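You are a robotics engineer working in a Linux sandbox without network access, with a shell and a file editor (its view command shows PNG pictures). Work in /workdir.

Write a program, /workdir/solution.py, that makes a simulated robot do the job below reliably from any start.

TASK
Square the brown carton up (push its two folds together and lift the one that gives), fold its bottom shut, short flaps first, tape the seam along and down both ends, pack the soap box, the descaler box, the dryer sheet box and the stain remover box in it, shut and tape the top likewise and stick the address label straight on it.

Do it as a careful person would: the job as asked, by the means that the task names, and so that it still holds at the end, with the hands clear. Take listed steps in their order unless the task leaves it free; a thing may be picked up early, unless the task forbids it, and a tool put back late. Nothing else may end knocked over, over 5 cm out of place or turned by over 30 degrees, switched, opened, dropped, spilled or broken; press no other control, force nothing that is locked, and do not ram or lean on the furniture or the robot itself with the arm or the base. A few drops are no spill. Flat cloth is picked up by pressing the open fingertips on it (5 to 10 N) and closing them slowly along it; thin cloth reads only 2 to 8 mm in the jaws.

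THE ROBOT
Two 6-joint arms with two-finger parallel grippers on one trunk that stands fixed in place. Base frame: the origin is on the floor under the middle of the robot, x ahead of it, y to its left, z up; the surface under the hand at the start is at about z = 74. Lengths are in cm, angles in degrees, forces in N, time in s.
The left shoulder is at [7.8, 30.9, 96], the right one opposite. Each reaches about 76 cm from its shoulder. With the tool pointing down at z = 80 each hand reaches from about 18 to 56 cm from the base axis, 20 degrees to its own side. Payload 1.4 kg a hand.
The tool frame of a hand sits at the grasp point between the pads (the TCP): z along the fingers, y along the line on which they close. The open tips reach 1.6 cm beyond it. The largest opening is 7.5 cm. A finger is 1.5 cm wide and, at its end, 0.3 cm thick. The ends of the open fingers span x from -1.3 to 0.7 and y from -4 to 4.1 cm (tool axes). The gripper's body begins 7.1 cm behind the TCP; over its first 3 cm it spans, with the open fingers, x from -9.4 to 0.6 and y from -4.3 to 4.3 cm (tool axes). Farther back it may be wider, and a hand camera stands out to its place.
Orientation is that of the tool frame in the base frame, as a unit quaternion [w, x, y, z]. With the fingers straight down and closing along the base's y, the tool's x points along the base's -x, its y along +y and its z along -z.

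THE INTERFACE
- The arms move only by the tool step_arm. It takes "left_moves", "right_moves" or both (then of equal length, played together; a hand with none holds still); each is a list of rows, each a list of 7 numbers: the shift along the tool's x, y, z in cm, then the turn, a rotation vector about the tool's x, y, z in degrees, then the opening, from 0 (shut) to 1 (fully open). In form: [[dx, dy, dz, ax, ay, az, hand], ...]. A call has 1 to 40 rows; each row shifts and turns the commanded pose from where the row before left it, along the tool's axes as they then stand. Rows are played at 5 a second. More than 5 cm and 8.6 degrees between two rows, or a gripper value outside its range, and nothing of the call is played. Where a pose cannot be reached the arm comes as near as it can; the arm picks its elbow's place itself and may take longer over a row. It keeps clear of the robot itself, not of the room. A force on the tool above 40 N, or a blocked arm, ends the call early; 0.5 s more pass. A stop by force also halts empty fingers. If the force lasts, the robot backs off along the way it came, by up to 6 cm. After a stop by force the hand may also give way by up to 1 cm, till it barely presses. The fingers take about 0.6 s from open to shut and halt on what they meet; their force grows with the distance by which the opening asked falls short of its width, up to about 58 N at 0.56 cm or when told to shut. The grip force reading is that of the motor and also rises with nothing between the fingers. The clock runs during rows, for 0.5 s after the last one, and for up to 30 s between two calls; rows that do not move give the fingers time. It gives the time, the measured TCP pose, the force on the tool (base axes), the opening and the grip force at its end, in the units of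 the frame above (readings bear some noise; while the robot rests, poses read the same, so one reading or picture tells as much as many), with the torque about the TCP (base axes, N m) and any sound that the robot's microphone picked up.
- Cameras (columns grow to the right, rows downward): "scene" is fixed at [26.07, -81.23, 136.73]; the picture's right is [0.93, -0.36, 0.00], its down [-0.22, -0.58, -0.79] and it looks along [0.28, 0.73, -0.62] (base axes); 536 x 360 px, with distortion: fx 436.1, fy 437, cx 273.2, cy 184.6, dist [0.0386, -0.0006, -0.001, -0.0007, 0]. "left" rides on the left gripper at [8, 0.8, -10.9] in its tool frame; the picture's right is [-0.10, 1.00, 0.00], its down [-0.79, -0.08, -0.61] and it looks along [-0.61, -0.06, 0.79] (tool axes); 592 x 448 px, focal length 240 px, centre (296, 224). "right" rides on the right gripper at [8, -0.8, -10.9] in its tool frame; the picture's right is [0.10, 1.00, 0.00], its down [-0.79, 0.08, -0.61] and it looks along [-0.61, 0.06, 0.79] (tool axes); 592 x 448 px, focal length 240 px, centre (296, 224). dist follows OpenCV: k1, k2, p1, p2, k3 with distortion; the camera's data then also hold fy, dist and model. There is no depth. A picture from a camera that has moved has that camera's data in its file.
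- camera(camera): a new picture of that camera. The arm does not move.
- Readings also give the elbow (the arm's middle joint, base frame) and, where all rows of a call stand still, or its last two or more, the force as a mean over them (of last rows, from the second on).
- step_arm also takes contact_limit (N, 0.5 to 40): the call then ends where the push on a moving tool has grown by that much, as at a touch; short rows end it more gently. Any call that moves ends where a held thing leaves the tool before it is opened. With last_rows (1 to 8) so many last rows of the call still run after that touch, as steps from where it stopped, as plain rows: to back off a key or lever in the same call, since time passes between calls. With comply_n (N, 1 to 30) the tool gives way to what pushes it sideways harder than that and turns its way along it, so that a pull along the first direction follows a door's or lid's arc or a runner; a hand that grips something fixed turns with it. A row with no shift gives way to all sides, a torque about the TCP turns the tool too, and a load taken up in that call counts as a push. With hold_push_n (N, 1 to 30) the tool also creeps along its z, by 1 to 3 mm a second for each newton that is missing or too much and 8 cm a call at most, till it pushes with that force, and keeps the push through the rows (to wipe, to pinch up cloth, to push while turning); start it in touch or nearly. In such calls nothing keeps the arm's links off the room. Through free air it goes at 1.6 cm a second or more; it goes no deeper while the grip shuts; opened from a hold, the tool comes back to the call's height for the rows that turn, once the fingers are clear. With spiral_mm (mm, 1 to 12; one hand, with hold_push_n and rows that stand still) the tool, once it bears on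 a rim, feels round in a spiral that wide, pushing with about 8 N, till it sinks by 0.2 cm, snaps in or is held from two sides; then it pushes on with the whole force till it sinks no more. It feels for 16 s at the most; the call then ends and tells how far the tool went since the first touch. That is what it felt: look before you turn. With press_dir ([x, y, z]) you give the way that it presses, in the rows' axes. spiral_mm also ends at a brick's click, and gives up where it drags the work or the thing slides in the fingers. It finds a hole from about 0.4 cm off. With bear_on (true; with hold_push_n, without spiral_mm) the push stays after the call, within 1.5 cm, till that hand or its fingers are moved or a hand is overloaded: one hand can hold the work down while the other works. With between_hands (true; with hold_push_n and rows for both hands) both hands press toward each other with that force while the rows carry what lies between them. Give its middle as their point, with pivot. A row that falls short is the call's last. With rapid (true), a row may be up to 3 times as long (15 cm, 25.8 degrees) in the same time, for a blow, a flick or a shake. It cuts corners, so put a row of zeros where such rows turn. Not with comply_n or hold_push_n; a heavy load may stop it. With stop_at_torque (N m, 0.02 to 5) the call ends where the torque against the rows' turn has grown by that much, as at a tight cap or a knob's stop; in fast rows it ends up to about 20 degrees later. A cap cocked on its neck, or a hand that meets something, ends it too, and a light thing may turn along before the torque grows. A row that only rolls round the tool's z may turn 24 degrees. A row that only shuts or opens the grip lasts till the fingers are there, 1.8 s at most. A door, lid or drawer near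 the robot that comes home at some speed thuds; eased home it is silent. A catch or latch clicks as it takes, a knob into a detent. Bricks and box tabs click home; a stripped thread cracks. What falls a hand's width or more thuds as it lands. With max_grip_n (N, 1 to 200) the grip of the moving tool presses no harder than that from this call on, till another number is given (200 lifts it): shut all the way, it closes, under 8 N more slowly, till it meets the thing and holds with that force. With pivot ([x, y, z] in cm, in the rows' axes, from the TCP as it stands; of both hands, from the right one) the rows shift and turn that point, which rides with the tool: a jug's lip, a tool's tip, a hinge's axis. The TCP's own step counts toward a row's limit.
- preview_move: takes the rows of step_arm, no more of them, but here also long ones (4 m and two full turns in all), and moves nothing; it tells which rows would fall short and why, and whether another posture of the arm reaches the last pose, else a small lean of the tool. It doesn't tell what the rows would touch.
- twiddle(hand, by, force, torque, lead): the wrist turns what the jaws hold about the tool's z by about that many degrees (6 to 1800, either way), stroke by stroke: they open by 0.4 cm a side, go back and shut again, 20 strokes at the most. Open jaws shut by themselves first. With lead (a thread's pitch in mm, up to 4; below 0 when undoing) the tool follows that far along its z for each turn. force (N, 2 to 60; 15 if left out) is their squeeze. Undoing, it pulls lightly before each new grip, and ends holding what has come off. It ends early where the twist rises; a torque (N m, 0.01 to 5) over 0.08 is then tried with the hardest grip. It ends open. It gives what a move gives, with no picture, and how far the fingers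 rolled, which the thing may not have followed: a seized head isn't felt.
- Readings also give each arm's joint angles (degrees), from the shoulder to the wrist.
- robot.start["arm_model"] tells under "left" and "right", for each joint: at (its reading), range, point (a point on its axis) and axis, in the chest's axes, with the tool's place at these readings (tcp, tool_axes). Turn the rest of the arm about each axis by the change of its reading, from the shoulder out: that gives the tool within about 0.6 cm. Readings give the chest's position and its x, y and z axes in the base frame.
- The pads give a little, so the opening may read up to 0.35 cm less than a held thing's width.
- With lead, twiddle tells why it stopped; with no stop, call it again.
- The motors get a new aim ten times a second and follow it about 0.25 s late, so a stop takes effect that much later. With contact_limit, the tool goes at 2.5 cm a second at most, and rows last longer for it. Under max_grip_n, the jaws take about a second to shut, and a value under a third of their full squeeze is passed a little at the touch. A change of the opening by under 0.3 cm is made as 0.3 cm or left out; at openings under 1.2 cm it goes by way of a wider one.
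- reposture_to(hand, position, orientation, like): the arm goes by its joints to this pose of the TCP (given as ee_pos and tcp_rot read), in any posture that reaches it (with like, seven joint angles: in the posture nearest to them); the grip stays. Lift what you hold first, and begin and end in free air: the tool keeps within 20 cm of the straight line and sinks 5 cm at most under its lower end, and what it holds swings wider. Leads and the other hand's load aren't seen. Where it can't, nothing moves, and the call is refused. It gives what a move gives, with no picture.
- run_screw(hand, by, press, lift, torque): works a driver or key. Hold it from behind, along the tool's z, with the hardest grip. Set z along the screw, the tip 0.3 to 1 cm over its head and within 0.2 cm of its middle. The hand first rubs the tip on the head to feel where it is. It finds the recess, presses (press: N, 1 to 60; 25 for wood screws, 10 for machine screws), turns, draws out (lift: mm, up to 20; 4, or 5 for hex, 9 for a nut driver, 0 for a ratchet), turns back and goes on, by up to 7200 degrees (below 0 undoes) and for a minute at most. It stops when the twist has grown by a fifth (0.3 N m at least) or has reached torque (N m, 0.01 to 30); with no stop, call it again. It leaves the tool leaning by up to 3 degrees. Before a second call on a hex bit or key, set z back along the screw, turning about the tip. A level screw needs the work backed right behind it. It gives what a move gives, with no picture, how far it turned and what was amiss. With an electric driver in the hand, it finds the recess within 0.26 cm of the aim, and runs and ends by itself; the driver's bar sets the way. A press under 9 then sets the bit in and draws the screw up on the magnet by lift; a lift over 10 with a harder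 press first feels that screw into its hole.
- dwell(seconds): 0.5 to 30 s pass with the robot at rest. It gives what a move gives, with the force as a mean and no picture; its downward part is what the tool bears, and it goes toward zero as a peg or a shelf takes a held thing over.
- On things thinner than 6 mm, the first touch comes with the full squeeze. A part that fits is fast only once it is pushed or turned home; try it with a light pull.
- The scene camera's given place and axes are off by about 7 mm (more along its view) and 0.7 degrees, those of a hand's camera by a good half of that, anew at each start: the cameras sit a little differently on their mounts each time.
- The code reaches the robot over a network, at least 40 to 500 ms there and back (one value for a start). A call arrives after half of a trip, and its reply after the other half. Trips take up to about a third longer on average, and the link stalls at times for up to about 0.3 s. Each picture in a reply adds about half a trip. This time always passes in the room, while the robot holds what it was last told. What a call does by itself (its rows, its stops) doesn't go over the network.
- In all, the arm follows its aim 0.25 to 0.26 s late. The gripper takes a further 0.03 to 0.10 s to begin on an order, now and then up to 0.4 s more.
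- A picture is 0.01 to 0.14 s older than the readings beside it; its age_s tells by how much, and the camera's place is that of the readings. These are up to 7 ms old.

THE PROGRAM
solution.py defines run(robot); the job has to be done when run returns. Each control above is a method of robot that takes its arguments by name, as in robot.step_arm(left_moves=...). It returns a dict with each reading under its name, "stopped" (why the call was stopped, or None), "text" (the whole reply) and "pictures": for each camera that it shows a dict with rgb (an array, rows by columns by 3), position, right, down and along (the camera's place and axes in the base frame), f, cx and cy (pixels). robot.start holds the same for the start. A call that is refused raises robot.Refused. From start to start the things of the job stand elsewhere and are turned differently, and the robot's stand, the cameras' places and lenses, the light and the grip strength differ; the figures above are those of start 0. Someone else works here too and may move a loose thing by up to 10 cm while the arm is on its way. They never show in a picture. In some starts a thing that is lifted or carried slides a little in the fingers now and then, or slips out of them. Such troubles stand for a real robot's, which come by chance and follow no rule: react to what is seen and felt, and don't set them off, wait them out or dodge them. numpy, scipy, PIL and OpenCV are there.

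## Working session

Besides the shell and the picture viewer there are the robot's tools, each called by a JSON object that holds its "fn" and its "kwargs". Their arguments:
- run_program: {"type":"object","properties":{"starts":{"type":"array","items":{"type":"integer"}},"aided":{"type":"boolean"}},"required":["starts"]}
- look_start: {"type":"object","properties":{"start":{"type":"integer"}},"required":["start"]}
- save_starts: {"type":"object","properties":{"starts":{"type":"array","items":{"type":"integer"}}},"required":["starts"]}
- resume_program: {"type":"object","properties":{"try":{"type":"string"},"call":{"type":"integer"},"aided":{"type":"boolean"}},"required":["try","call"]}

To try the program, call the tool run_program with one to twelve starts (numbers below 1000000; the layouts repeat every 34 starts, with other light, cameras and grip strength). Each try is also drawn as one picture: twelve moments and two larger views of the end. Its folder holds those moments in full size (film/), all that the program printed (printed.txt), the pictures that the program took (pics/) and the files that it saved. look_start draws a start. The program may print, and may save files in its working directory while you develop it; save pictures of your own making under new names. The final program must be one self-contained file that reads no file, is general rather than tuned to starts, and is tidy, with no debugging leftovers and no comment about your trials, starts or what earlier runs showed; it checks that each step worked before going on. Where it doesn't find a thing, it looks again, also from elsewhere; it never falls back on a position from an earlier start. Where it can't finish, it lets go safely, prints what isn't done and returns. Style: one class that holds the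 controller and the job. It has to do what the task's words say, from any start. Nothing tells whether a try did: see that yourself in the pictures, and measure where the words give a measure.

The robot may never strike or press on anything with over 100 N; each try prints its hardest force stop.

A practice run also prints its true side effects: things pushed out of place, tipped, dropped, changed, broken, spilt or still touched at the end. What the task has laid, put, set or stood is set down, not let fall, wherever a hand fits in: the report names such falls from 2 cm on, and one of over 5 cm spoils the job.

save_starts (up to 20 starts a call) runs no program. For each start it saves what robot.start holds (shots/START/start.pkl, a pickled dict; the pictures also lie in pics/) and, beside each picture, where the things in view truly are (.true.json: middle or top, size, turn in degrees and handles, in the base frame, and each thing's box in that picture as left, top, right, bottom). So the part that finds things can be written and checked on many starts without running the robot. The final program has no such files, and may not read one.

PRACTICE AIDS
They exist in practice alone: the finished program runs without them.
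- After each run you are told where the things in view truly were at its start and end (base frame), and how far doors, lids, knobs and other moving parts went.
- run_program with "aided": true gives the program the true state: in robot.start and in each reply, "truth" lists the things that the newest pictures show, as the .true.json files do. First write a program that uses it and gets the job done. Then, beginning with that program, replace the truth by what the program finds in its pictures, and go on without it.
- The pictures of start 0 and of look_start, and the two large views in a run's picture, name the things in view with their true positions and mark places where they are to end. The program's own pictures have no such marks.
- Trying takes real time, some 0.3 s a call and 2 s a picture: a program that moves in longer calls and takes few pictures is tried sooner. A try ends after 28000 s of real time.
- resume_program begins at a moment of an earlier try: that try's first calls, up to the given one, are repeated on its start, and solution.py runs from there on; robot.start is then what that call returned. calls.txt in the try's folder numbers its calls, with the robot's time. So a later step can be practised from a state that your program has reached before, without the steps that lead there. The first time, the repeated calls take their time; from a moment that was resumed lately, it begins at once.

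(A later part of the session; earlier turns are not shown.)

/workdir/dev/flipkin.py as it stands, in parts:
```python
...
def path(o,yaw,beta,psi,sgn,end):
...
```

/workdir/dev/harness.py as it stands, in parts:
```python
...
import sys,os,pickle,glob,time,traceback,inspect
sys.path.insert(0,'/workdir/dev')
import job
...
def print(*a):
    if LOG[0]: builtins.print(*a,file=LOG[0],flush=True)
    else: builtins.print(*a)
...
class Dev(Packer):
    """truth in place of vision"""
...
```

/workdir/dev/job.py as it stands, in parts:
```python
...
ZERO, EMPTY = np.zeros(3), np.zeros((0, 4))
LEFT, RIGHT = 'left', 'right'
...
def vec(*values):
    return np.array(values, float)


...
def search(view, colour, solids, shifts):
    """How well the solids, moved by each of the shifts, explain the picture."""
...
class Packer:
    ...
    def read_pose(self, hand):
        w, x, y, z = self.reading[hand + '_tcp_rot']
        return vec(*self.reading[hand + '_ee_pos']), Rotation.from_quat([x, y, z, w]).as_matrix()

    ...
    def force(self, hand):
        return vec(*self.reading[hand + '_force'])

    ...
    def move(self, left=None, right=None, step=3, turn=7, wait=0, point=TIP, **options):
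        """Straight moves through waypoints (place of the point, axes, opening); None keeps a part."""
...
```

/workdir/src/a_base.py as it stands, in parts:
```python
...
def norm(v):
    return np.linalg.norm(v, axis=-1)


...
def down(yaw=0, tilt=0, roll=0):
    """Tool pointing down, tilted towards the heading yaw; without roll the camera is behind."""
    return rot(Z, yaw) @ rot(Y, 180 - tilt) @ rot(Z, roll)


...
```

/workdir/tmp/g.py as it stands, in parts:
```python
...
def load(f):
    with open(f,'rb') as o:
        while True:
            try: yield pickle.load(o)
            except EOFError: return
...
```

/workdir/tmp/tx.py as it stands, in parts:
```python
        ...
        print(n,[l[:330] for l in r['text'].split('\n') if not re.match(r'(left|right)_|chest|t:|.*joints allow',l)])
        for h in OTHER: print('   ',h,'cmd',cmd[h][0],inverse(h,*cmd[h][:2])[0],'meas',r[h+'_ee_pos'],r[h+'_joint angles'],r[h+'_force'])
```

```bash
cd /workdir && cat src/d_vision.py
```

```text
    # ------------------------------------------------------------------ looking

    def view(self, camera, picture):
        """A picture with its colours, its camera and the part of it that the robot leaves open."""
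        logs = np.log(cv2.GaussianBlur(np.asarray(picture['rgb'], np.float32), (0, 0), 0.7) + 6)
        view = SimpleNamespace(
            camera=camera, light=logs.mean(-1), evidence={}, position=vec(*picture['position']),
            axes=np.column_stack([picture['right'], picture['down'], picture['along']]),
            focal=vec(picture['f'], picture.get('fy', picture['f'])), middle=vec(picture['cx'], picture['cy']) - 0.5,
            bulge=picture.get('dist', [0])[0], links=np.zeros((6, 30)), play=np.repeat((0.05, 0.03), 3))
        view.pivot = view.position
        if camera != 'scene':
            tcp, axes = self.read_pose(camera)
            view.pivot, view.play = tcp, np.repeat((0.4, 0.15), 3)
            view.links[:, OFFSETS[camera]] = jacobian(camera, inverse(camera, tcp, axes)[0])
        swing = np.radians(np.cross(view.axes.T, view.pivot - view.position).T)
        view.links[:, MOUNTS[camera]] = np.block([[view.axes, np.zeros((3, 3))], [swing, view.axes]])
        view.nudge = view.links @ self.errors.mean

        tint = logs[..., [0, 2]] - logs[..., 1:2]
        table = project(view, GRID[22:52, 17:108].reshape(-1, 3))
        samples = np.column_stack([sample(np.ascontiguousarray(plane), table) for plane in (tint[..., 0], tint[..., 1], view.light)])
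        samples = samples[(norm(samples[:, :2] - TABLE_TINT - self.casts.get(camera, 0)) < 0.11) & (samples[:, 2] > 4)]
        if len(samples) > 200:
            self.casts.setdefault(camera, np.median(samples[:, :2], 0) - TABLE_TINT)
        view.level = np.median(samples[:, 2]) if len(samples) > 30 else 4.75
        tint = tint - self.casts.get(camera, 0)
        view.saturation, view.hue = norm(tint), heading(np.moveaxis(tint, -1, 0))

        solids = []
        for hand in OTHER:
            tcp, axes = self.pose(hand)
            if hand == camera:
                finger = FINGER + Y * self.gap(hand) / 2
                solids += [tcp + part @ axes.T for part in (finger, finger * vec(1, -1, 1), PALM)]
                continue
            for centre, radius in zip(*self.balls(hand, inverse(hand, tcp, axes)[0], self.gap(hand) / 7.5)):
                if (centre - view.position) @ view.axes[:, 2] > radius:
                    solids.append(centre + (radius + 1) * RING @ view.axes.T)
        view.open = 1 - cv2.dilate(cover(view, solids), np.ones((9, 9)))
        view.past_carton = 1 - cover(view, [block(*self.obstacles['carton'])] if self.skew < FLAT_SKEW else [])
        return view

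    def look(self, *cameras):
        return [self.view(camera, self.robot.camera(camera=camera)['pictures'][camera]) for camera in cameras]

    def go_and_look(self, hand, attempt=0, tilt=45, distance=22, height=101):
        """Bring a free hand to where its camera sees its own end of the carton; each attempt tries another side."""
        target = self.centre
        facing = (heading(self.axes[:, 0]) - 40 if hand == RIGHT else heading(target - MOUNT[hand]) - 15) + (0, -25, 20)[attempt % 3]
        options = [(0.05 * abs(turn) + 0.1 * abs(nearer),
                    (vec(*target[:2], height) - rot(Z, facing + turn) @ X * (distance - nearer), down(facing + turn, tilt - nearer)))
                   for turn in range(-60, 61, 15) for nearer in (0, 6, -6, -12)]
        pose = self.choose(hand, options, lambda pose: [(*pose, 1)], room=3)
        if pose is not None and norm(self.tip(hand) - pose[0]) > 2:
            self.travel(hand, *pose, 1)

    def look_round(self, attempt=0):
        """Pictures of the whole table, from both hands and from the scene camera."""
        views = []
        self.free_hands(LEFT, RIGHT)
        for places, tilt in (({RIGHT: -45, LEFT: 3}, 24), ({LEFT: 24, RIGHT: -18}, 38)):
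            for hand, y in places.items():
                y += (0, 7, -7)[attempt % 3]
                self.travel(hand, vec(26 + tilt / 6 + 3 * attempt, y, 103), down((y - MOUNT[hand][1]) / 4, tilt), 1)
            views += self.look(LEFT, RIGHT, 'scene')
        return views

    def trust(self, fit, least):
        """Whether enough of a fit's outline was found. A good fit also tells how the cameras sit."""
        if fit and fit.found > 0.7:
            self.learn(*fit.lesson)
        return bool(fit) and fit.found > least

    def seek(self, views, colour, shapes, height, side, yaws):
        """Find a thing anywhere on the table: the best fit of its shapes round the patches of its colour."""
        def patches(view, colour, width):
            picture = (share(view, colour) * in_sight(view, colour)).astype(np.float32)
            return cv2.GaussianBlur(sample(picture, project(view, GRID + Z * height)), (0, 0), width)

        maps = [patches(view, colour, side / 2.5) for view in views]
        if colour in COMPANIONS:
            maps = [np.sqrt(own * patches(view, COMPANIONS[colour], 4)) for own, view in zip(maps, views)]
        density, fits = np.mean(maps, 0) * self.on_table, []
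        for attempt in range(4):
            cell = np.unravel_index(density.argmax(), density.shape)
            if density[cell] < 0.01 or any(fit.found > 0.6 for fit in fits):
                break
            density = density * (norm(GRID - GRID[cell]) > side + 1)
            for variant, shape in enumerate(shapes):
                fits.append(locate(views, self.errors, colour, shape, [vec(*GRID[cell][:2], yaw) for yaw in yaws], (5, 5, 20), min(10, side)))
                fits[-1].variant = variant
        return max(fits, key=lambda fit: fit.found, default=None)

    def find(self, what, views, *wanted, least=0.4):
        """Seek a thing in these pictures and then in new ones, from other places."""
        for attempt in range(3):
            fit = self.seek(views if views and not attempt else self.look_round(attempt), *wanted)
            if self.trust(fit, least):
                return fit
        raise RuntimeError(f'the {what} was not found')

    def find_flat_carton(self, views=None):
        self.set_carton(vec(45, 0, 0), rot(Z, 90) @ rot(X, -90), FLAT_SKEW, OPEN, OPEN)
        shape = [lambda values: self.carton_shape((*values, FLAT_SKEW, 0, 0))]
        self.take_carton_pose(*self.find('flat carton', views, 'carton', shape, 0.5, 18, range(40, 141, 10), least=0.55).values, FLAT_SKEW)

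    def find_gun(self, views=None):
        """Seek the gun in these pictures or, to begin with, from above the right part of the table."""
        if not views:
            self.set_gun(*self.gun)
            self.free_hands(RIGHT)
            self.travel(RIGHT, vec(36, self.gun_home[1] / 2 - 24, 102), down(-8, 22), 1)
        self.set_gun(*self.find('tape gun', views or self.look(RIGHT, 'scene'), 'gun', [gun_shape], 5, 6, range(-30, 330, 10), least=0.5).values)

    def find_box(self, name, views=None):
        sizes = [BOXES[name][order] for order in ([[0, 1, 2]] if views else [[0, 1, 2], [0, 2, 1], [1, 2, 0]])]
        fit = self.find(name, views, name, [lying(size) for size in sizes], 2, 5, range(0, 180, 20), least=0.45)
        self.set_box(name, fit.values, fit.values[2], sizes[fit.variant])

    def find_label(self, views=None):
        self.set_label(*self.find('label', views, 'label', [label_shape], LABEL_HEIGHT, 7, range(-45, 46, 15)).values)

    def bare_table(self, views):
        return np.max([sample(evidence(view, 'table'), project(view, GRID)) for view in views], 0) > 0.5

    def survey(self):
        """Find the table, the things of the job and what else stands about."""
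        first = [self.view(camera, picture) for camera, picture in self.robot.start['pictures'].items()]
        views = self.look_round()
        bare = cv2.morphologyEx(self.bare_table(views).astype(np.uint8), cv2.MORPH_OPEN, np.ones((5, 5)))
        outlines = cv2.findContours(bare, cv2.RETR_EXTERNAL, cv2.CHAIN_APPROX_SIMPLE)[0]
        corners = np.vstack([part for part in outlines if cv2.contourArea(part) > 100])
        self.on_table = cv2.fillConvexPoly(0 * bare, cv2.convexHull(corners), 1).astype(np.float32)
        self.find_flat_carton(views)
        self.find_gun(views)
        self.find_label(views)
        for name in BOXES:
            self.find_box(name, views)
        for view in first + views:
            view.nudge = view.links @ self.errors.mean
        things = [block(centre, axes, half + 1.5) for centre, axes, half in self.obstacles.values()]
        xs, ys, bare = GRID[:, 0, 0], GRID[0, :, 1], self.bare_table(first + views)
        strange = ~bare & (np.max([sample(view.open * (1 - cover(view, things)), project(view, GRID)) for view in views], 0) > 0.9)
        middle = np.abs(ys + 15) < 42
        self.table_edge = xs[(bare[:, middle].mean(1) > 0.35).argmax()]
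        back = min(xs[(xs > self.table_edge + 30) & (strange[:, middle].sum(1) > 18)], default=xs[-1])
        left = min(ys[(ys > 20) & (strange[(xs > self.table_edge + 3) & (xs < back - 4)].sum(0) > 2)], default=ys[-1])
        self.obstacles['back'] = (vec(back + 20, 0, TABLE), np.eye(3), vec(20, 100, 27))
        self.obstacles['left'] = (vec(self.table_edge + 30, left + 20, TABLE), np.eye(3), vec(30, 20, 7))
        self.gun_home = self.gun
        self.choose_spot()

    def carton_shape(self, values):
        """Walls and flaps of the carton, from its place, heading, skew and the upper long flaps' angles."""
        x, y, yaw, skew, far, near = values
        across, plates = rot(Z, -skew) @ Y, []
        long, short = CREASES
        walls = [(X * long, across, short, SHORT_HINGE), (-X * long, -across, short, SHORT_HINGE),
                 (-across * short, X, long, HALF_HIGH), (across * short, -X, long, HALF_HIGH)]
        for (middle, along, half, hinge), upper, lower in zip(walls, (*self.upper[:2], far, near), self.lower):
            inward = vec(-along[1], along[0], 0)
            plates.append(block(middle - inward * CARD / 2, np.column_stack([along, inward, Z]), vec(half, CARD / 2, hinge)))
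            for end, angle in ((1, upper), (-1, lower)):
                ray, inner = (inward * sin(a) + end * Z * cos(a) for a in (angle, angle + 90))
                plates.append(block(middle + end * Z * hinge + (ray * FLAP - inner * CARD) / 2,
                                    np.column_stack([along, inner, ray]), vec(half - 0.25, CARD / 2, FLAP / 2)))
        centre, axes = self.carton_pose(x, y, yaw, skew)
        return [centre + plate @ axes.T for plate in plates]

    def carton_pose(self, x, y, yaw, skew):
        """Centre and axes of the carton, resting on the table the way it does."""
        if self.axes[2, 2] < 0.5:
            height = CARD + CREASES[1] * cos(skew)
        else:
            height = HALF_HIGH + (CARD if self.lower == SHUT else FLAP)
        return vec(x, y, TABLE + height), rot(Z, yaw - heading(self.axes[:, 0])) @ self.axes

    def take_carton_pose(self, x, y, yaw, skew):
        self.set_carton(*self.carton_pose(x, y, yaw, skew), skew)

    def fit_carton(self, views, radius, skews=(0,), flaps=None):
        yaw = heading(self.axes[:, 0])
        guesses = [vec(*self.centre[:2], yaw + turn, self.skew + skew, *angles)
                   for turn in ((0, -12, 12, -24, 24) if radius > 5 else (0,)) for skew in skews for angles in flaps or [self.upper[2:]]]
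        loose = 12 if 10 < self.upper[2] < 80 or flaps else 3
        skew = 0.1 if self.skew == FLAT_SKEW else 2 if max(self.upper + self.lower) > 60 else 10
        return locate(views, self.errors, 'carton', self.carton_shape, guesses, (4, 4, 10, skew, loose, loose), radius)

    def look_at_carton(self, hands=(LEFT, RIGHT), attempt=0):
        for hand in hands:
            self.go_and_look(hand, attempt)
        return self.look('scene', *hands)

    def see_carton(self, hands=(LEFT, RIGHT), skews=(0,), flaps=None, views=None):
        """Find the carton about where it is expected. Returns the views that show it."""
        for attempt in range(3):
            views = views if views and not attempt else self.look_at_carton(hands, attempt)
            for radius in (4, 12):
                fit = self.fit_carton(views, radius, (0, -12, 12, -24, 24) if attempt and max(self.upper + self.lower) < 60 else skews, flaps)
                if self.trust(fit, 0.6):
                    self.take_carton_pose(*fit.values[:4])
                    if flaps or 10 < self.upper[2] < 80:
                        self.set_carton(upper=SHUT if fit.values[4:].min() > 70 else (*TENT[:2], *fit.values[4:]))
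                    return fit.views
        raise RuntimeError('the carton is not standing as it should')

    def see_how_it_lies(self):
        """Find the carton with one end taped, whether it stands or lies; the tape tells which end that is."""
        centre, frame = self.centre, self.axes
        for attempt in range(3):
            views, results = self.look_at_carton(attempt=attempt), []
            for pitch, ends in product((0, -90), ((OPEN, SHUT), (SHUT, OPEN))):
                self.set_carton(centre, frame @ rot(X, pitch), 0, *ends)
                fit = self.fit_carton(views, 8)
                self.take_carton_pose(*fit.values[:4])
                legs = self.tape_found(fit.views, 1 if self.upper == SHUT else -1)[0, 1:]
                results.append((fit.found + 0.15 * (sum(legs) + (not results)), fit, (self.centre, self.axes, self.skew, *ends)))
                self.trace(f'lies {pitch} {ends[0][0]} q{fit.found:.2f} {vec(*legs)}')
                if results[-1][0] > 1.05:
                    break
            score, fit, state = max(results, key=lambda result: result[0])
            self.set_carton(*state)
            if score > 0.75 and self.trust(fit, 0.6):
                return
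        raise RuntimeError('the carton is not standing as it should')

    def tape_found(self, views, end=1):
        """Shares of the seam and of the left and right leg, at this end of the carton, that show tape and that show none."""
        strips = [(Z * end, [vec(u, 0, end * (HALF_HIGH + 0.3)) for u in np.linspace(-9.5, 9.5, 14)])]
        strips += [(X * side, [vec(side * (HALF_LONG + 0.2), 0, end * (HALF_HIGH - w)) for w in (0.6, 1.2, 1.8, 2.4, 3)]) for side in (1, -1)]
        shares = []
        for normal, strip in strips:
            points = self.centre + (vec(*strip)[:, None] + vec(-0.8, 0.8, -5, 5)[:, None] * Y) @ self.axes.T
            taped, seen = np.zeros((2, len(strip)), bool)
            for view in views:
                sight = view.position - points.mean((0, 1))
                facing = sight @ self.axes @ normal / norm(sight)
                if facing > 0.15:
                    colour, light, free = (sample(np.float32(plane), project(view, points)) for plane in (view.saturation, view.light, view.open))
                    card, card_light, free = np.median(colour[:, 2:]), np.median(light[:, 2:]), free.min(1) > 0.9
                    deeper = colour[:, :2].min(1) > max(0.5, card + 0.1)
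                    shining = (colour[:, :2].max(1) < card - 0.05) & (light[:, :2].min(1) > card_light + 0.15)
                    taped |= free & (deeper | shining)
                    seen |= free & (facing > 0.3)
            shares.append((taped.mean(), (seen & ~taped).mean()))
        return vec(*shares).T

    def see_tape(self):
        """Whether tape shows all along the upper seam and on the left end, where it ends."""
        views = []
        for attempt in range(3):
            self.go_and_look(RIGHT, attempt)
            self.go_and_look(LEFT, attempt, height=self.at(0, 0, 13)[2], distance=19, tilt=38)
            views += self.see_carton(flaps=[SHUT[2:], TENT[2:]], views=self.look('scene', LEFT, RIGHT))
            taped, bare = self.tape_found(views)[:, :2]
            self.trace(f'tape {taped} bare {bare}')
            if taped.min() > 0.7 or (attempt and bare.max() > 0.35):
                break
        return bare.max() < 0.35 and self.upper == SHUT

    def glance(self, *cameras):
        """Update the carton's pose from where the cameras happen to be. False if they do not show it."""
        fit = self.fit_carton(self.look(*cameras, 'scene'), 4)
        if not self.trust(fit, 0.6):
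            return False
        self.take_carton_pose(*fit.values[:4])
        return True

    def see_seam(self):
        """Whether both long flaps lie flat under the left hand: no card shows where they would stand."""
        fit = self.fit_carton(self.look(LEFT, 'scene'), 3, flaps=[(90, 90), (45, 75), (75, 46)])
        if fit.found < 0.55:
            return False
        self.take_carton_pose(*fit.values[:4])
        view, standing = fit.views[0], False
        beside = view.open * (1 - cv2.dilate(cover(view, self.carton_shape((*fit.values[:4], 90, 90))), np.ones((9, 9))))
        for side in (-1, 1):
            pixels = project(view, vec(*[self.at(u, side * (HALF_SHORT - r * sin(a)), LID + r * cos(a))
                                         for a in (46, 54) for u in range(-4, 11) for r in range(1, 7)]))
            card = sample(np.float32(share(view, 'carton')), pixels)[sample(beside, pixels) > 0.9]
            standing |= card.sum() > 0.75 * len(card) + 1
        self.set_carton(upper=TENT if standing else SHUT)
        return not standing

    def see_again(self, hand, colour, shape, values, least):
        """Place and heading of a thing that the hand is about to take, or None if it is not there."""
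        views = self.look(hand, 'scene')
        for radius, turns in ((3, (0,)), (12, range(-45, 46, 15))):
            fit = locate(views, self.errors, colour, shape, [vec(*values) + turn * Z for turn in turns], (3, 3, 15), radius)
            if fit.doubt[:2].max() < 1 and self.trust(fit, least):
                return fit.values
        return None

    def see_gun(self):
        values = self.see_again(RIGHT, 'gun', gun_shape, self.gun, 0.5)
        if values is None:
            self.find_gun()
        else:
            self.set_gun(*values)

    def see_box(self, hand, name):
        centre, axes, _ = self.obstacles[name]
        values = self.see_again(hand, name, lying(self.sizes[name]), (*centre[:2], heading(axes[:, 0])), 0.38)
        if values is None:
            self.find_box(name)
        else:
            self.set_box(name, values, values[2])

    def see_label(self):
        values = self.see_again(LEFT, 'label', label_shape, (*self.label[0][:2], self.label[1]), 0.45)
        if values is None:
            self.find_label()
        else:
            self.set_label(*values)
```

```bash
cd /workdir && cat dev/stub.sh dev/sum.sh dev/out.sh; ls runs | tail -3; cp -r src src_079
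cat > solution.py <<'EOF'
import sys
sys.path.insert(0,'/workdir/dev')
from harness import *
import builtins
def run(robot):
    p=Dev(robot); P=builtins.print
    def show(t): P(t,'L',p.read_pose(LEFT)[0].round(2).tolist(),'cmd',p.command[LEFT][0].round(2).tolist(),'F%.1f'%p.force(LEFT)[2],'| R',p.read_pose(RIGHT)[0].round(2).tolist(),'cmd',p.command[RIGHT][0].round(2).tolist(),'t',p.reading['t'])
    def resync(h,dp=ZERO):
        c,R,g=p.command[h]; x,y,z,w=Rotation.from_matrix(R).as_quat()
        try:
            p.reading=robot.reposture_to(hand=h,position=(c+dp).tolist(),orientation=[w,x,y,z],like=list(p.reading[h+'_joint angles'])); P(p.reading['text'][:400])
        except robot.Refused as e: P('REFUSED',e)
    P([k for k in robot.start])
    p.move(left=(vec(30,42,90),down(0,10),0),right=(vec(30,-25,92),down(0,10),0),wait=2); show('start')
    resync(RIGHT); show('resync same')
    p.move(right=(None,None),wait=2); show('zero move')
    p.move(left=(vec(30,42,71),None),step=1,wait=2); show('L pressed')
    resync(RIGHT); show('resync R while L presses')
    resync(RIGHT,vec(0,0,3)); show('resync R +3')
    p.move(right=(None,None),wait=2); show('zero move')
    resync(RIGHT); show('resync R back')
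    p.move(left=(None,None),wait=2); show('zero move L')
    resync(LEFT); show('resync L pressed')
    p.move(left=(vec(30,42,75),None),step=1,wait=2); show('L low')
    resync(LEFT); show('resync L low')
    resync(LEFT,vec(0,0,1)); show('resync L low+1')
EOF
```

```text
#!/bin/bash
# dev/stub.sh [RUN_startK stage[2] [last_stage_index] [extra python]] : writes the dev solution.py, prints the call to resume from
cd /workdir
if [ -z "$1" ] || [ "$1" = "-" ]; then LOAD=None; FROM=0; else
LOAD="'/workdir/runs/$1/$2.pkl'"; grep "CKPT $2 " runs/$1/log.txt
FROM=$(python3 -c "
A=['survey','clear_space','square_up','bring_to_work_spot','stand_up','fold_flaps','turn_for_taping','fold_near_flap','shut_far_flap','tape','turn_over','pack','fold_flaps2','turn_for_taping2','fold_near_flap2','shut_far_flap2','tape2','take_label','stick_label','return_gun']
print(A.index('${5:-$2}'))"); fi
cat > solution.py <<Q
import sys; sys.path.insert(0,'/workdir/dev')
from harness import *
def run(robot):
    p=Dev(robot,load=$LOAD)
    ${4:-pass}
    stages(p,ALL,$FROM,${3:-99})
Q
#!/bin/bash
# dev/sum.sh RUN : stage starts, troubles and stops of every start of a run
for d in /workdir/runs/$1_start*; do echo "--- ${d##*/}"; python3 - $d <<'Q'
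import sys,re
n=0;o=[]
for l in open(sys.argv[1]+'/log.txt'):
    l=re.sub(r' +',' ',l.strip())
    if l.startswith('#'):
        n=int(l.split()[0][1:])
        m=re.search(r"'stopped': '(.*?)[:(]? *(\(the read|$)",l)
        if m: o.append(f"\n  #{n} {l.split()[1][:40]} STOP {l.split('stopped in')[-1][:70]}\n")
    elif l.startswith('=='): o.append(f'{l[3:]}@{n}')
    elif re.match(r'FAILED|TROUBLE|tape \[|lies',l): o.append(f'\n  #{n} {l[:110]}\n')
print(re.sub(r'\n \n','\n',' '.join(o)))
Q
done
#!/bin/bash
# dev/out.sh RUN_startK from to : compact log between two call numbers
cd /workdir/runs; python3 - "$@" <<'P'
import sys,re
a=int(sys.argv[2]) if len(sys.argv)>2 else 0; b=int(sys.argv[3]) if len(sys.argv)>3 else 9999; n=0
L=open(sys.argv[1]+'/log.txt').read().split('\n')
if a<0: a=max(int(l.split()[0][1:]) for l in L if l.startswith('#'))+a
for l in L:
    if l.startswith('#'):
        n=int(l.split()[0][1:]); w=l.split(' '); fs=[f for f in w[1].split('/') if not f.startswith(('grip','go:'))]
        w[1]='/'.join(['T' if fs[0].startswith('travel') else fs[0]]+([fs[1].split(':')[0]] if len(fs)>1 and fs[0].startswith(('travel','carry','fold:','roll')) else [])); l=' '.join(w)
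        if re.search('T/(look_round|go_and_look)',l) and '!!' not in l and '{' not in l: continue
        l=re.sub(r' uz-?[01]\b','',l); l=re.sub(r' w-?(0|1|89|90|91)\b','',l); l=re.sub(r'\[ +','[',l); l=re.sub(r' +',' ',l)
    if a<=n<=b and not l.startswith('CKPT'): print(l[:260])
P
079_start5
079_start7
079_start8
```

{"fn": "run_program", "kwargs": {"starts": [0], "aided": true}}

```text
start 0: the program ran to its end; ended at 18 s after 13 calls; force stops 0; side effects: none; picture: runs/080_start0/film.png
truly, at the start (base frame, cm): brown carton middle [52.2, -19.9, 74.2], turned -90.0 degrees; soap box middle [41.6, 1.5, 75.6], turned 46.0 degrees; brown carton inside top [47.8, -19.9, 81.8], turned -90.0 degrees; descaler box middle [49.3, 18.7, 76.1], turned -100.0 degrees; dryer sheet box middle [51.9, 5.2, 75.8], turned -90.0 degrees; stain remover box middle [53.4, -5.3, 75.8], turned 174.0 degrees; address label middle [62.2, 14.0, 81.5], turned -75.0 degrees; pump housing middle [42.5, 41.0, 77.2], turned -90.0 degrees; brown carton left bottom flap middle [43.7, -16.9, 74.8], turned to 0.0 degrees (shut 90.0, open 0.0); brown carton front bottom flap middle [43.3, -19.9, 74.2], turned to 0.0 degrees (shut 90.0, open 0.0); pump gasket middle [49.9, 61.0, 81.3], turned -90.0 degrees; scrap tray middle [54.4, 42.0, 75.2], turned -90.0 degrees; brown carton left wall middle [52.2, -16.9, 74.8], turned to 2.0 degrees (shut 90.0, open 0.0); brown carton back bottom flap middle [43.4, -34.9, 75.1], turned to 0.0 degrees (shut 90.0, open 0.0); brown carton right bottom flap middle [43.8, -37.9, 74.4], turned to -0.0 degrees (shut 90.0, open 0.0); brown carton back wall middle [52.3, -34.9, 75.1], turned to 178.0 degrees (shut 90.0, open 0.0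)
truly, at the end (base frame, cm): brown carton middle [52.2, -19.9, 74.2], turned -90.0 degrees; soap box middle [41.6, 1.5, 75.6], turned 46.0 degrees; brown carton inside top [47.8, -19.9, 81.8], turned -90.0 degrees; descaler box middle [49.3, 18.7, 76.1], turned -100.0 degrees; dryer sheet box middle [51.9, 5.2, 75.8], turned -90.0 degrees; stain remover box middle [53.4, -5.3, 75.8], turned 174.0 degrees; address label middle [62.2, 14.0, 81.5], turned -75.0 degrees; pump housing middle [42.5, 41.0, 77.2], turned -90.0 degrees; brown carton front bottom flap middle [43.3, -19.9, 74.2], turned to 0.0 degrees (shut 90.0, open 0.0); brown carton left bottom flap middle [43.7, -16.9, 74.8], turned to 0.0 degrees (shut 90.0, open 0.0); brown carton back bottom flap middle [43.4, -34.9, 75.1], turned to 0.0 degrees (shut 90.0, open 0.0); scrap tray middle [54.4, 42.0, 75.2], turned -90.0 degrees; brown carton right bottom flap middle [43.8, -37.9, 74.4], turned to -0.0 degrees (shut 90.0, open 0.0); pump gasket middle [49.9, 61.0, 81.3], turned -90.0 degrees; brown carton left wall middle [52.2, -16.9, 74.8], turned to 2.0 degrees (shut 90.0, open 0.0); brown carton back wall middle [52.3, -34.9, 75.1], turned to 178.0 degrees (shut 90.0, open 0.0)
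truly, parts that move: brown carton left bottom flap turns from 90 (shut) to 0 (open) degrees: 0 at the start, 0 to 0 on the way, 0 at the end; brown carton front bottom flap turns from 90 (shut) to 0 (open) degrees: 0 at the start, 0 to 0 on the way, 0 at the end; brown carton left wall turns from 90 (shut) to 0 (open) degrees: 2 at the start, 2 to 2 on the way, 2 at the end; brown carton back bottom flap turns from 90 (shut) to 0 (open) degrees: 0 at the start, 0 to 0 on the way, 0 at the end; brown carton right bottom flap turns from 90 (shut) to 0 (open) degrees: -0 at the start, -0 to -0 on the way, -0 at the end; brown carton back wall turns from 90 (shut) to 0 (open) degrees: 178 at the start, 178 to 178 on the way, 178 at the end
93.52] t 10.5
zero move L [29.41, 42.2, 75.06] cmd [29.43, 42.0, 72.52] F32.1 | R [29.42, -25.03, 96.34] cmd [29.43, -25.0, 93.52] t 11.8
t: 12.7
left_ee_pos: [29.41, 42.2, 75.06]
left_tcp_rot: [0.082, -0.001, 0.997, 0.004]
left_force: [-5.3, -3.9, 31.0]
left_moment: [0.06, -0.14, -0.06]
left_finger_gap: 0.0
left_gripper_force: 44.2
left_joint angles: [-25.8, 23.1, 0.0, 136.1, 12.1, 86.4, -25.4]
left_elbow: [17.11, 35.39, 120.28]
right_ee_pos: [29.52, -24.99, 93.65]
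right_tcp_rot: [0.088, 0.001, 0.996, -0.001]
right_force: [2.0, -0.
resync R back L [29.41, 42.2, 75.06] cmd [29.43, 42.0, 72.52] F31.0 | R [29.52, -24.99, 93.65] cmd [29.43, -25.0, 93.52] t 12.7
zero move L L [29.41, 42.2, 75.07] cmd [29.43, 42.0, 72.52] F31.9 | R [29.51, -24.99, 93.65] cmd [29.43, -25.0, 93.52] t 13.9
t: 14.8
left_ee_pos: [29.4, 42.19, 75.05]
left_tcp_rot: [0.082, -0.001, 0.997, 0.004]
left_force: [-5.1, -3.4, 30.7]
left_moment: [0.03, -0.13, -0.06]
left_finger_gap: 0.0
left_gripper_force: 44.4
left_joint angles: [-25.7, 23.1, 0.0, 136.1, 12.1, 86.4, -25.4]
left_elbow: [17.11, 35.39, 120.28]
right_ee_pos: [29.51, -24.99, 93.64]
right_tcp_rot: [0.088, 0.001, 0.996, -0.002]
right_force: [1.0, -0.
resync L pressed L [29.4, 42.19, 75.05] cmd [29.43, 42.0, 72.52] F30.7 | R [29.51, -24.99, 93.64] cmd [29.43, -25.0, 93.52] t 14.8
L low L [29.28, 42.07, 76.39] cmd [29.43, 42.0, 76.52] F-0.7 | R [29.5, -25.0, 93.64] cmd [29.43, -25.0, 93.52] t 16.6
t: 17.4
left_ee_pos: [29.27, 42.07, 76.39]
left_tcp_rot: [0.084, 0.0, 0.996, 0.003]
left_force: [-0.1, 0.0, -0.1]
left_moment: [0.02, 0.03, 0.01]
left_finger_gap: 0.0
left_gripper_force: 44.5
left_joint angles: [-25.7, 20.0, 0.0, 136.1, 15.0, 86.2, -25.3]
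left_elbow: [15.88, 34.79, 120.8]
right_ee_pos: [29.5, -25.0, 93.64]
right_tcp_rot: [0.088, 0.001, 0.996, -0.002]
right_force: [0.7, 0.3, 0.9]
r
resync L low L [29.27, 42.07, 76.39] cmd [29.43, 42.0, 76.52] F-0.1 | R [29.5, -25.0, 93.64] cmd [29.43, -25.0, 93.52] t 17.4
t: 18.3
left_ee_pos: [29.13, 42.01, 77.28]
left_tcp_rot: [0.082, -0.001, 0.997, 0.003]
left_force: [0.2, -0.2, -0.4]
left_moment: [0.0, 0.0, -0.02]
left_finger_gap: 0.0
left_gripper_force: 44.7
left_joint angles: [-25.7, 18.1, 0.0, 135.8, 17.5, 86.2, -25.3]
left_elbow: [15.2, 34.4, 121.1]
right_ee_pos: [29.5, -25.0, 93.63]
right_tcp_rot: [0.088, 0.001, 0.996, -0.002]
right_force: [-0.4, 0.4, 0.8]

resync L low+1 L [29.13, 42.01, 77.28] cmd [29.43, 42.0, 76.52] F-0.4 | R [29.5, -25.0, 93.63] cmd [29.43, -25.0, 93.52] t 18.3
```

```bash
cd /workdir && cat > tmp/sf.py <<'EOF'
import sys,pickle,glob,re
sys.path.insert(0,'/workdir/dev')
import numpy as np
for d in sorted(glob.glob(f'runs/{sys.argv[1]}_start*')):
    f=open(d+'/log.pkl','rb'); L=[]
    while True:
        try: L.append(pickle.load(f))
        except EOFError: break
    for i,(n,c,e,r) in enumerate(L):
        m=re.search(r'as far as the arm can:.*',r['text'])
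        if m:
            print(d[5:],n,m[0][:230])
            for h in ('left','right'): print('     ',h,[round(float(np.linalg.norm(np.array(x[3][h+'_ee_pos'])-x[1][h][0])),1) for x in L[i-2:i+40:3]])
EOF
python tmp/sf.py 079 | head -40; for s in 2 7; do grep -n "put_in" runs/079_start$s/log.txt | sed -E 's/ C\[.*//' | head -14; done
```

```text
079_start1 595 as far as the arm can: row 5 (row 5: the arm would meet the other arm; short by 1.8 cm and 3.0 degrees)
      left [7.6, 2.2, 5.4, 5.4, 5.4, 5.4, 5.4, 5.4, 5.4, 5.4, 5.4, 5.4, 5.4, 5.4]
      right [5.4, 1.8, 4.6, 5.9, 3.3, 2.5, 0.7, 3.0, 3.9, 3.9, 1.6, 2.1, 3.1, 3.4]
079_start1 612 as far as the arm can: row 1 (row 1: the arm would meet the robot's body; short by 0.6 cm and 0.0 degrees)
      left [5.4, 5.4, 5.4, 5.4, 5.4, 5.4, 5.4, 5.4, 5.4, 5.4, 5.4, 5.4, 5.4, 5.4]
      right [1.2, 0.5, 2.8, 3.8, 1.4, 2.1, 3.1, 3.5, 3.5, 5.6, 6.5, 10.9, 10.9, 10.8]
079_start1 614 as far as the arm can: row 1 (row 1: the arm would meet the robot's body; short by 0.7 cm and 0.0 degrees)
      left [5.4, 5.4, 5.4, 5.4, 5.4, 5.4, 5.4, 5.4, 5.4, 5.4, 5.4, 5.4, 5.4, 5.4]
      right [0.5, 3.0, 3.8, 3.9, 1.5, 2.0, 2.9, 3.4, 5.2, 5.9, 6.5, 10.9, 10.9, 10.8]
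079_start1 615 as far as the arm can: row 1 (row 1: the arm would meet the robot's body; short by 0.7 cm and 0.0 degrees)
      left [5.4, 5.4, 5.4, 5.4, 5.4, 5.4, 5.4, 5.4, 5.4, 5.4, 5.4, 5.4, 5.4, 5.4]
      right [0.5, 2.8, 3.8, 1.4, 2.1, 3.1, 3.5, 3.5, 5.6, 6.5, 10.9, 10.9, 10.8, 10.8]
079_start1 617 as far as the arm can: row 1 (row 1: the arm would meet the robot's body; short by 0.5 cm and 0.0 degrees)
      left [5.4, 5.4, 5.4, 5.4, 5.4, 5.4, 5.4, 5.4, 5.4, 5.4, 5.4, 5.4, 5.4, 5.4]
      right [3.0, 3.8, 3.9, 1.5, 2.0, 2.9, 3.4, 5.2, 5.9, 6.5, 10.9, 10.9, 10.8, 10.8]
079_start1 618 as far as the arm can: row 1 (row 1: the arm would meet the robot's body; short by 0.5 cm and 0.0 degrees)
      left [5.4, 5.4, 5.4, 5.4, 5.4, 5.4, 5.4, 5.4, 5.4, 5.4, 5.4, 5.4, 5.4, 5.4]
      right [2.8, 3.8, 1.4, 2.1, 3.1, 3.5, 3.5, 5.6, 6.5, 10.9, 10.9, 10.8, 10.8, 10.8]
079_start1 620 as far as the arm can: row 1 (row 1: the arm would meet the robot's body; short by 0.4 cm and 0.0 degrees)
      left [5.4, 5.4, 5.4, 5.4, 5.4, 5.4, 5.4, 5.4, 5.4, 5.4, 5.4, 5.4, 5.4, 5.4]
      right [3.8, 3.9, 1.5, 2.0, 2.9, 3.4, 5.2, 5.9, 6.5, 10.9, 10.9, 10.8, 10.8, 7.6]
079_start1 638 as far as the arm can: row 5 (row 5: the arm would meet the robot's body; short by 0.7 cm and 0.0 degrees)
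      left [5.4, 5.4, 5.4, 5.4, 5.4, 5.4, 5.4, 5.4, 5.4, 3.3, 3.2, 3.2, 3.2, 3.2]
      right [5.2, 5.9, 6.5, 10.9, 10.9, 10.8, 10.8, 7.6, 6.7, 16.7, 14.3, 12.4, 7.2, 16.7]
079_start1 640 as far as the arm can: row 1 (row 1: the arm would meet the robot's body; short by 0.5 cm and 0.0 degrees)
      left [5.4, 5.4, 5.4, 5.4, 5.4, 5.4, 5.4, 5.4, 3.2, 3.2, 3.2, 3.2, 3.2, 3.2]
      right [5.9, 6.5, 10.9, 10.9, 10.8, 10.8, 7.6, 6.6, 6.7, 15.4, 12.9, 8.0, 18.7, 13.8]
079_start1 641 as far as the arm can: row 1 (row 1: the arm would meet the robot's body; short by 0.6 cm and 0.0 degrees)
      left [5.4, 5.4, 5.4, 5.4, 5.4, 5.4, 5.4, 5.4, 3.3, 3.2, 3.2, 3.2, 3.2, 3.2]
      right [5.9, 6.5, 10.9, 10.9, 10.8, 10.8, 7.6, 6.7, 16.7, 14.3, 12.4, 7.2, 16.7, 11.1]
079_start1 643 as far as the arm can: row 2 (row 2: the arm would meet the robot's body; short by 0.6 cm and 1.0 degrees)
      left [5.4, 5.4, 5.4, 5.4, 5.4, 5.4, 5.4, 3.2, 3.2, 3.2, 3.2, 3.2, 3.2, 1.2]
      right [6.5, 10.9, 10.9, 10.8, 10.8, 7.6, 6.6, 6.7, 15.4, 12.9, 8.0, 18.7, 13.8, 11.1]
079_start1 644 as far as the arm can: row 1 (row 1: the arm would meet the robot's body; short by 0.6 cm and 1.0 degrees)
      left [5.4, 5.4, 5.4, 5.4, 5.4, 5.4, 5.4, 3.3, 3.2, 3.2, 3.2, 3.2, 3.2, 1.1]
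      right [6.5, 10.9, 10.9, 10.8, 10.8, 7.6, 6.7, 16.7, 14.3, 12.4, 7.2, 16.7, 11.1, 10.6]
079_start1 645 as far as the arm can: row 1 (row 1: the arm would meet the robot's body; short by 0.6 cm and 1.0 degrees)
      left [5.4, 5.4, 5.4, 5.4, 5.4, 5.4, 5.4, 3.3, 3.2, 3.2, 3.2, 3.2, 1.0, 0.8]
      right [10.9, 10.9, 10.8, 10.8, 10.8, 7.6, 6.7, 16.2, 13.5, 13.8, 11.7, 15.7, 11.1, 10.6]
079_start1 646 as far as the arm can: row 1 (row 1: the arm would meet the robot's body; short by 0.5 cm and 1.0 degrees)
326:#287 travel:591/take_box:1655/put_in:1772/fetch:1753/pack:1800 R[43.  -0.8 86. ] e0.5 F2 g7.20
328:#290 travel:591/take_box:1657/put_in:1772/fetch:1753/pack:1800 R[42.8 -0.6 83. ] e0.4 F1 g7.20
329:#291 reach:496/take_box:1658/put_in:1772/fetch:1753/pack:1800 R[42.8 -0.6 79.2] e0.4 F3 g7.20
330:#292 reach:496/take_box:1658/put_in:1772/fetch:1753/pack:1800 R[42.8 -0.5 76.1] e0.6 F1 g7.20
331:#293 reach:496/take_box:1658/put_in:1772/fetch:1753/pack:1800 R[42.7 -0.7 75.6] e0.5 F0 g7.20
332:#294 grip:503/take_box:1659/put_in:1772/fetch:1753/pack:1800 R[42.8 -0.8 75.5] e0.4 F1 g5.00
333:#295 take_box:1660/put_in:1772/fetch:1753/pack:1800 R[42.6 -1.1 81.9] e0.8 F3 g5.00
334:#296 travel:591/put_in:1786/fetch:1753/pack:1800 R[ 40.6 -14.9  95.3] e0.2 F3 g5.00
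335:#297 put_in:1787/fetch:1753/pack:1800 R[ 44.4 -12.6  78.3] e0.8 F3 g5.00
336:#298 let_go:1678/put_in:1788/fetch:1753/pack:1800 R[ 44.4 -12.5  78.3] e0.9 F2 g5.90
337:#299 put_in:1789/fetch:1753/pack:1800 R[ 40.7 -14.9  95.2] e0.2 F1 g5.90
358:#322 travel:591/take_box:1655/put_in:1772/fetch:1753/pack:1800 R[43.  -1.  85.9] e0.3 F1 g7.50
360:#325 travel:591/take_box:1657/put_in:1772/fetch:1753/pack:1800 R[42.2 -0.3 82.8] e0.2 F1 g7.50
361:#326 reach:496/take_box:1658/put_in:1772/fetch:1753/pack:1800 R[42.3 -0.1 79.1] e0.4 F2 g7.50
320:#286 travel:591/take_box:1655/put_in:1772/fetch:1753/pack:1800 R[36.8 10.1 85.9] e0.5 F3 g6.21
338:#304 travel:591/take_box:1655/put_in:1772/fetch:1753/pack:1800 R[46.  -0.9 85.8] e0.3 F2 g7.20
340:#307 travel:591/take_box:1657/put_in:1772/fetch:1753/pack:1800 R[46.  -0.7 83. ] e0.7 F4 g7.20
341:#308 reach:496/take_box:1658/put_in:1772/fetch:1753/pack:1800 R[46.  -0.8 79.3] e0.7 F1 g7.20
342:#309 reach:496/take_box:1658/put_in:1772/fetch:1753/pack:1800 R[46.  -1.1 78.9] e0.7 F1 g7.20
343:#310 reach:496/take_box:1658/put_in:1772/fetch:1753/pack:1800 R[45.9 -1.1 75.8] e0.8 F1 g7.20
344:#311 grip:503/take_box:1659/put_in:1772/fetch:1753/pack:1800 R[45.9 -1.2 75.5] e0.5 F1 g5.01
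345:#312 take_box:1660/put_in:1772/fetch:1753/pack:1800 R[45.7 -1.4 81.9] e0.8 F3 g5.01
346:#313 travel:591/put_in:1786/fetch:1753/pack:1800 R[ 37.1 -15.6  95.4] e0.4 F1 g5.01
347:#314 put_in:1787/fetch:1753/pack:1800 R[ 40.9 -13.5  78.1] e0.7 F2 g5.01
348:#315 let_go:1678/put_in:1788/fetch:1753/pack:1800 R[ 40.9 -13.5  78.1] e0.8 F3 g5.91
349:#316 put_in:1789/fetch:1753/pack:1800 R[ 37.2 -15.6  95.4] e0.4 F0 g5.91
371:#340 travel:591/take_box:1655/put_in:1772/fetch:1753/pack:1800 R[27.   1.4 86.6] e0.5 F3 g6.99
373:#343 travel:591/take_box:1657/put_in:1772/fetch:1753/pack:1800 R[27.2  1.3 83.6] e0.5 F3 g6.99Traceback (most recent call last):
  File "/workdir/tmp/sf.py", line 13, in <module>
    for h in ('left','right'): print('     ',h,[round(float(np.linalg.norm(np.array(x[3][h+'_ee_pos'])-x[1][h][0])),1) for x in L[i-2:i+40:3]])
                               ~~~~~^^^^^^^^^^^^^^^^^^^^^^^^^^^^^^^^^^^^^^^^^^^^^^^^^^^^^^^^^^^^^^^^^^^^^^^^^^^^^^^^^^^^^^^^^^^^^^^^^^^^^^^^^^^
BrokenPipeError: [Errno 32] Broken pipe
```

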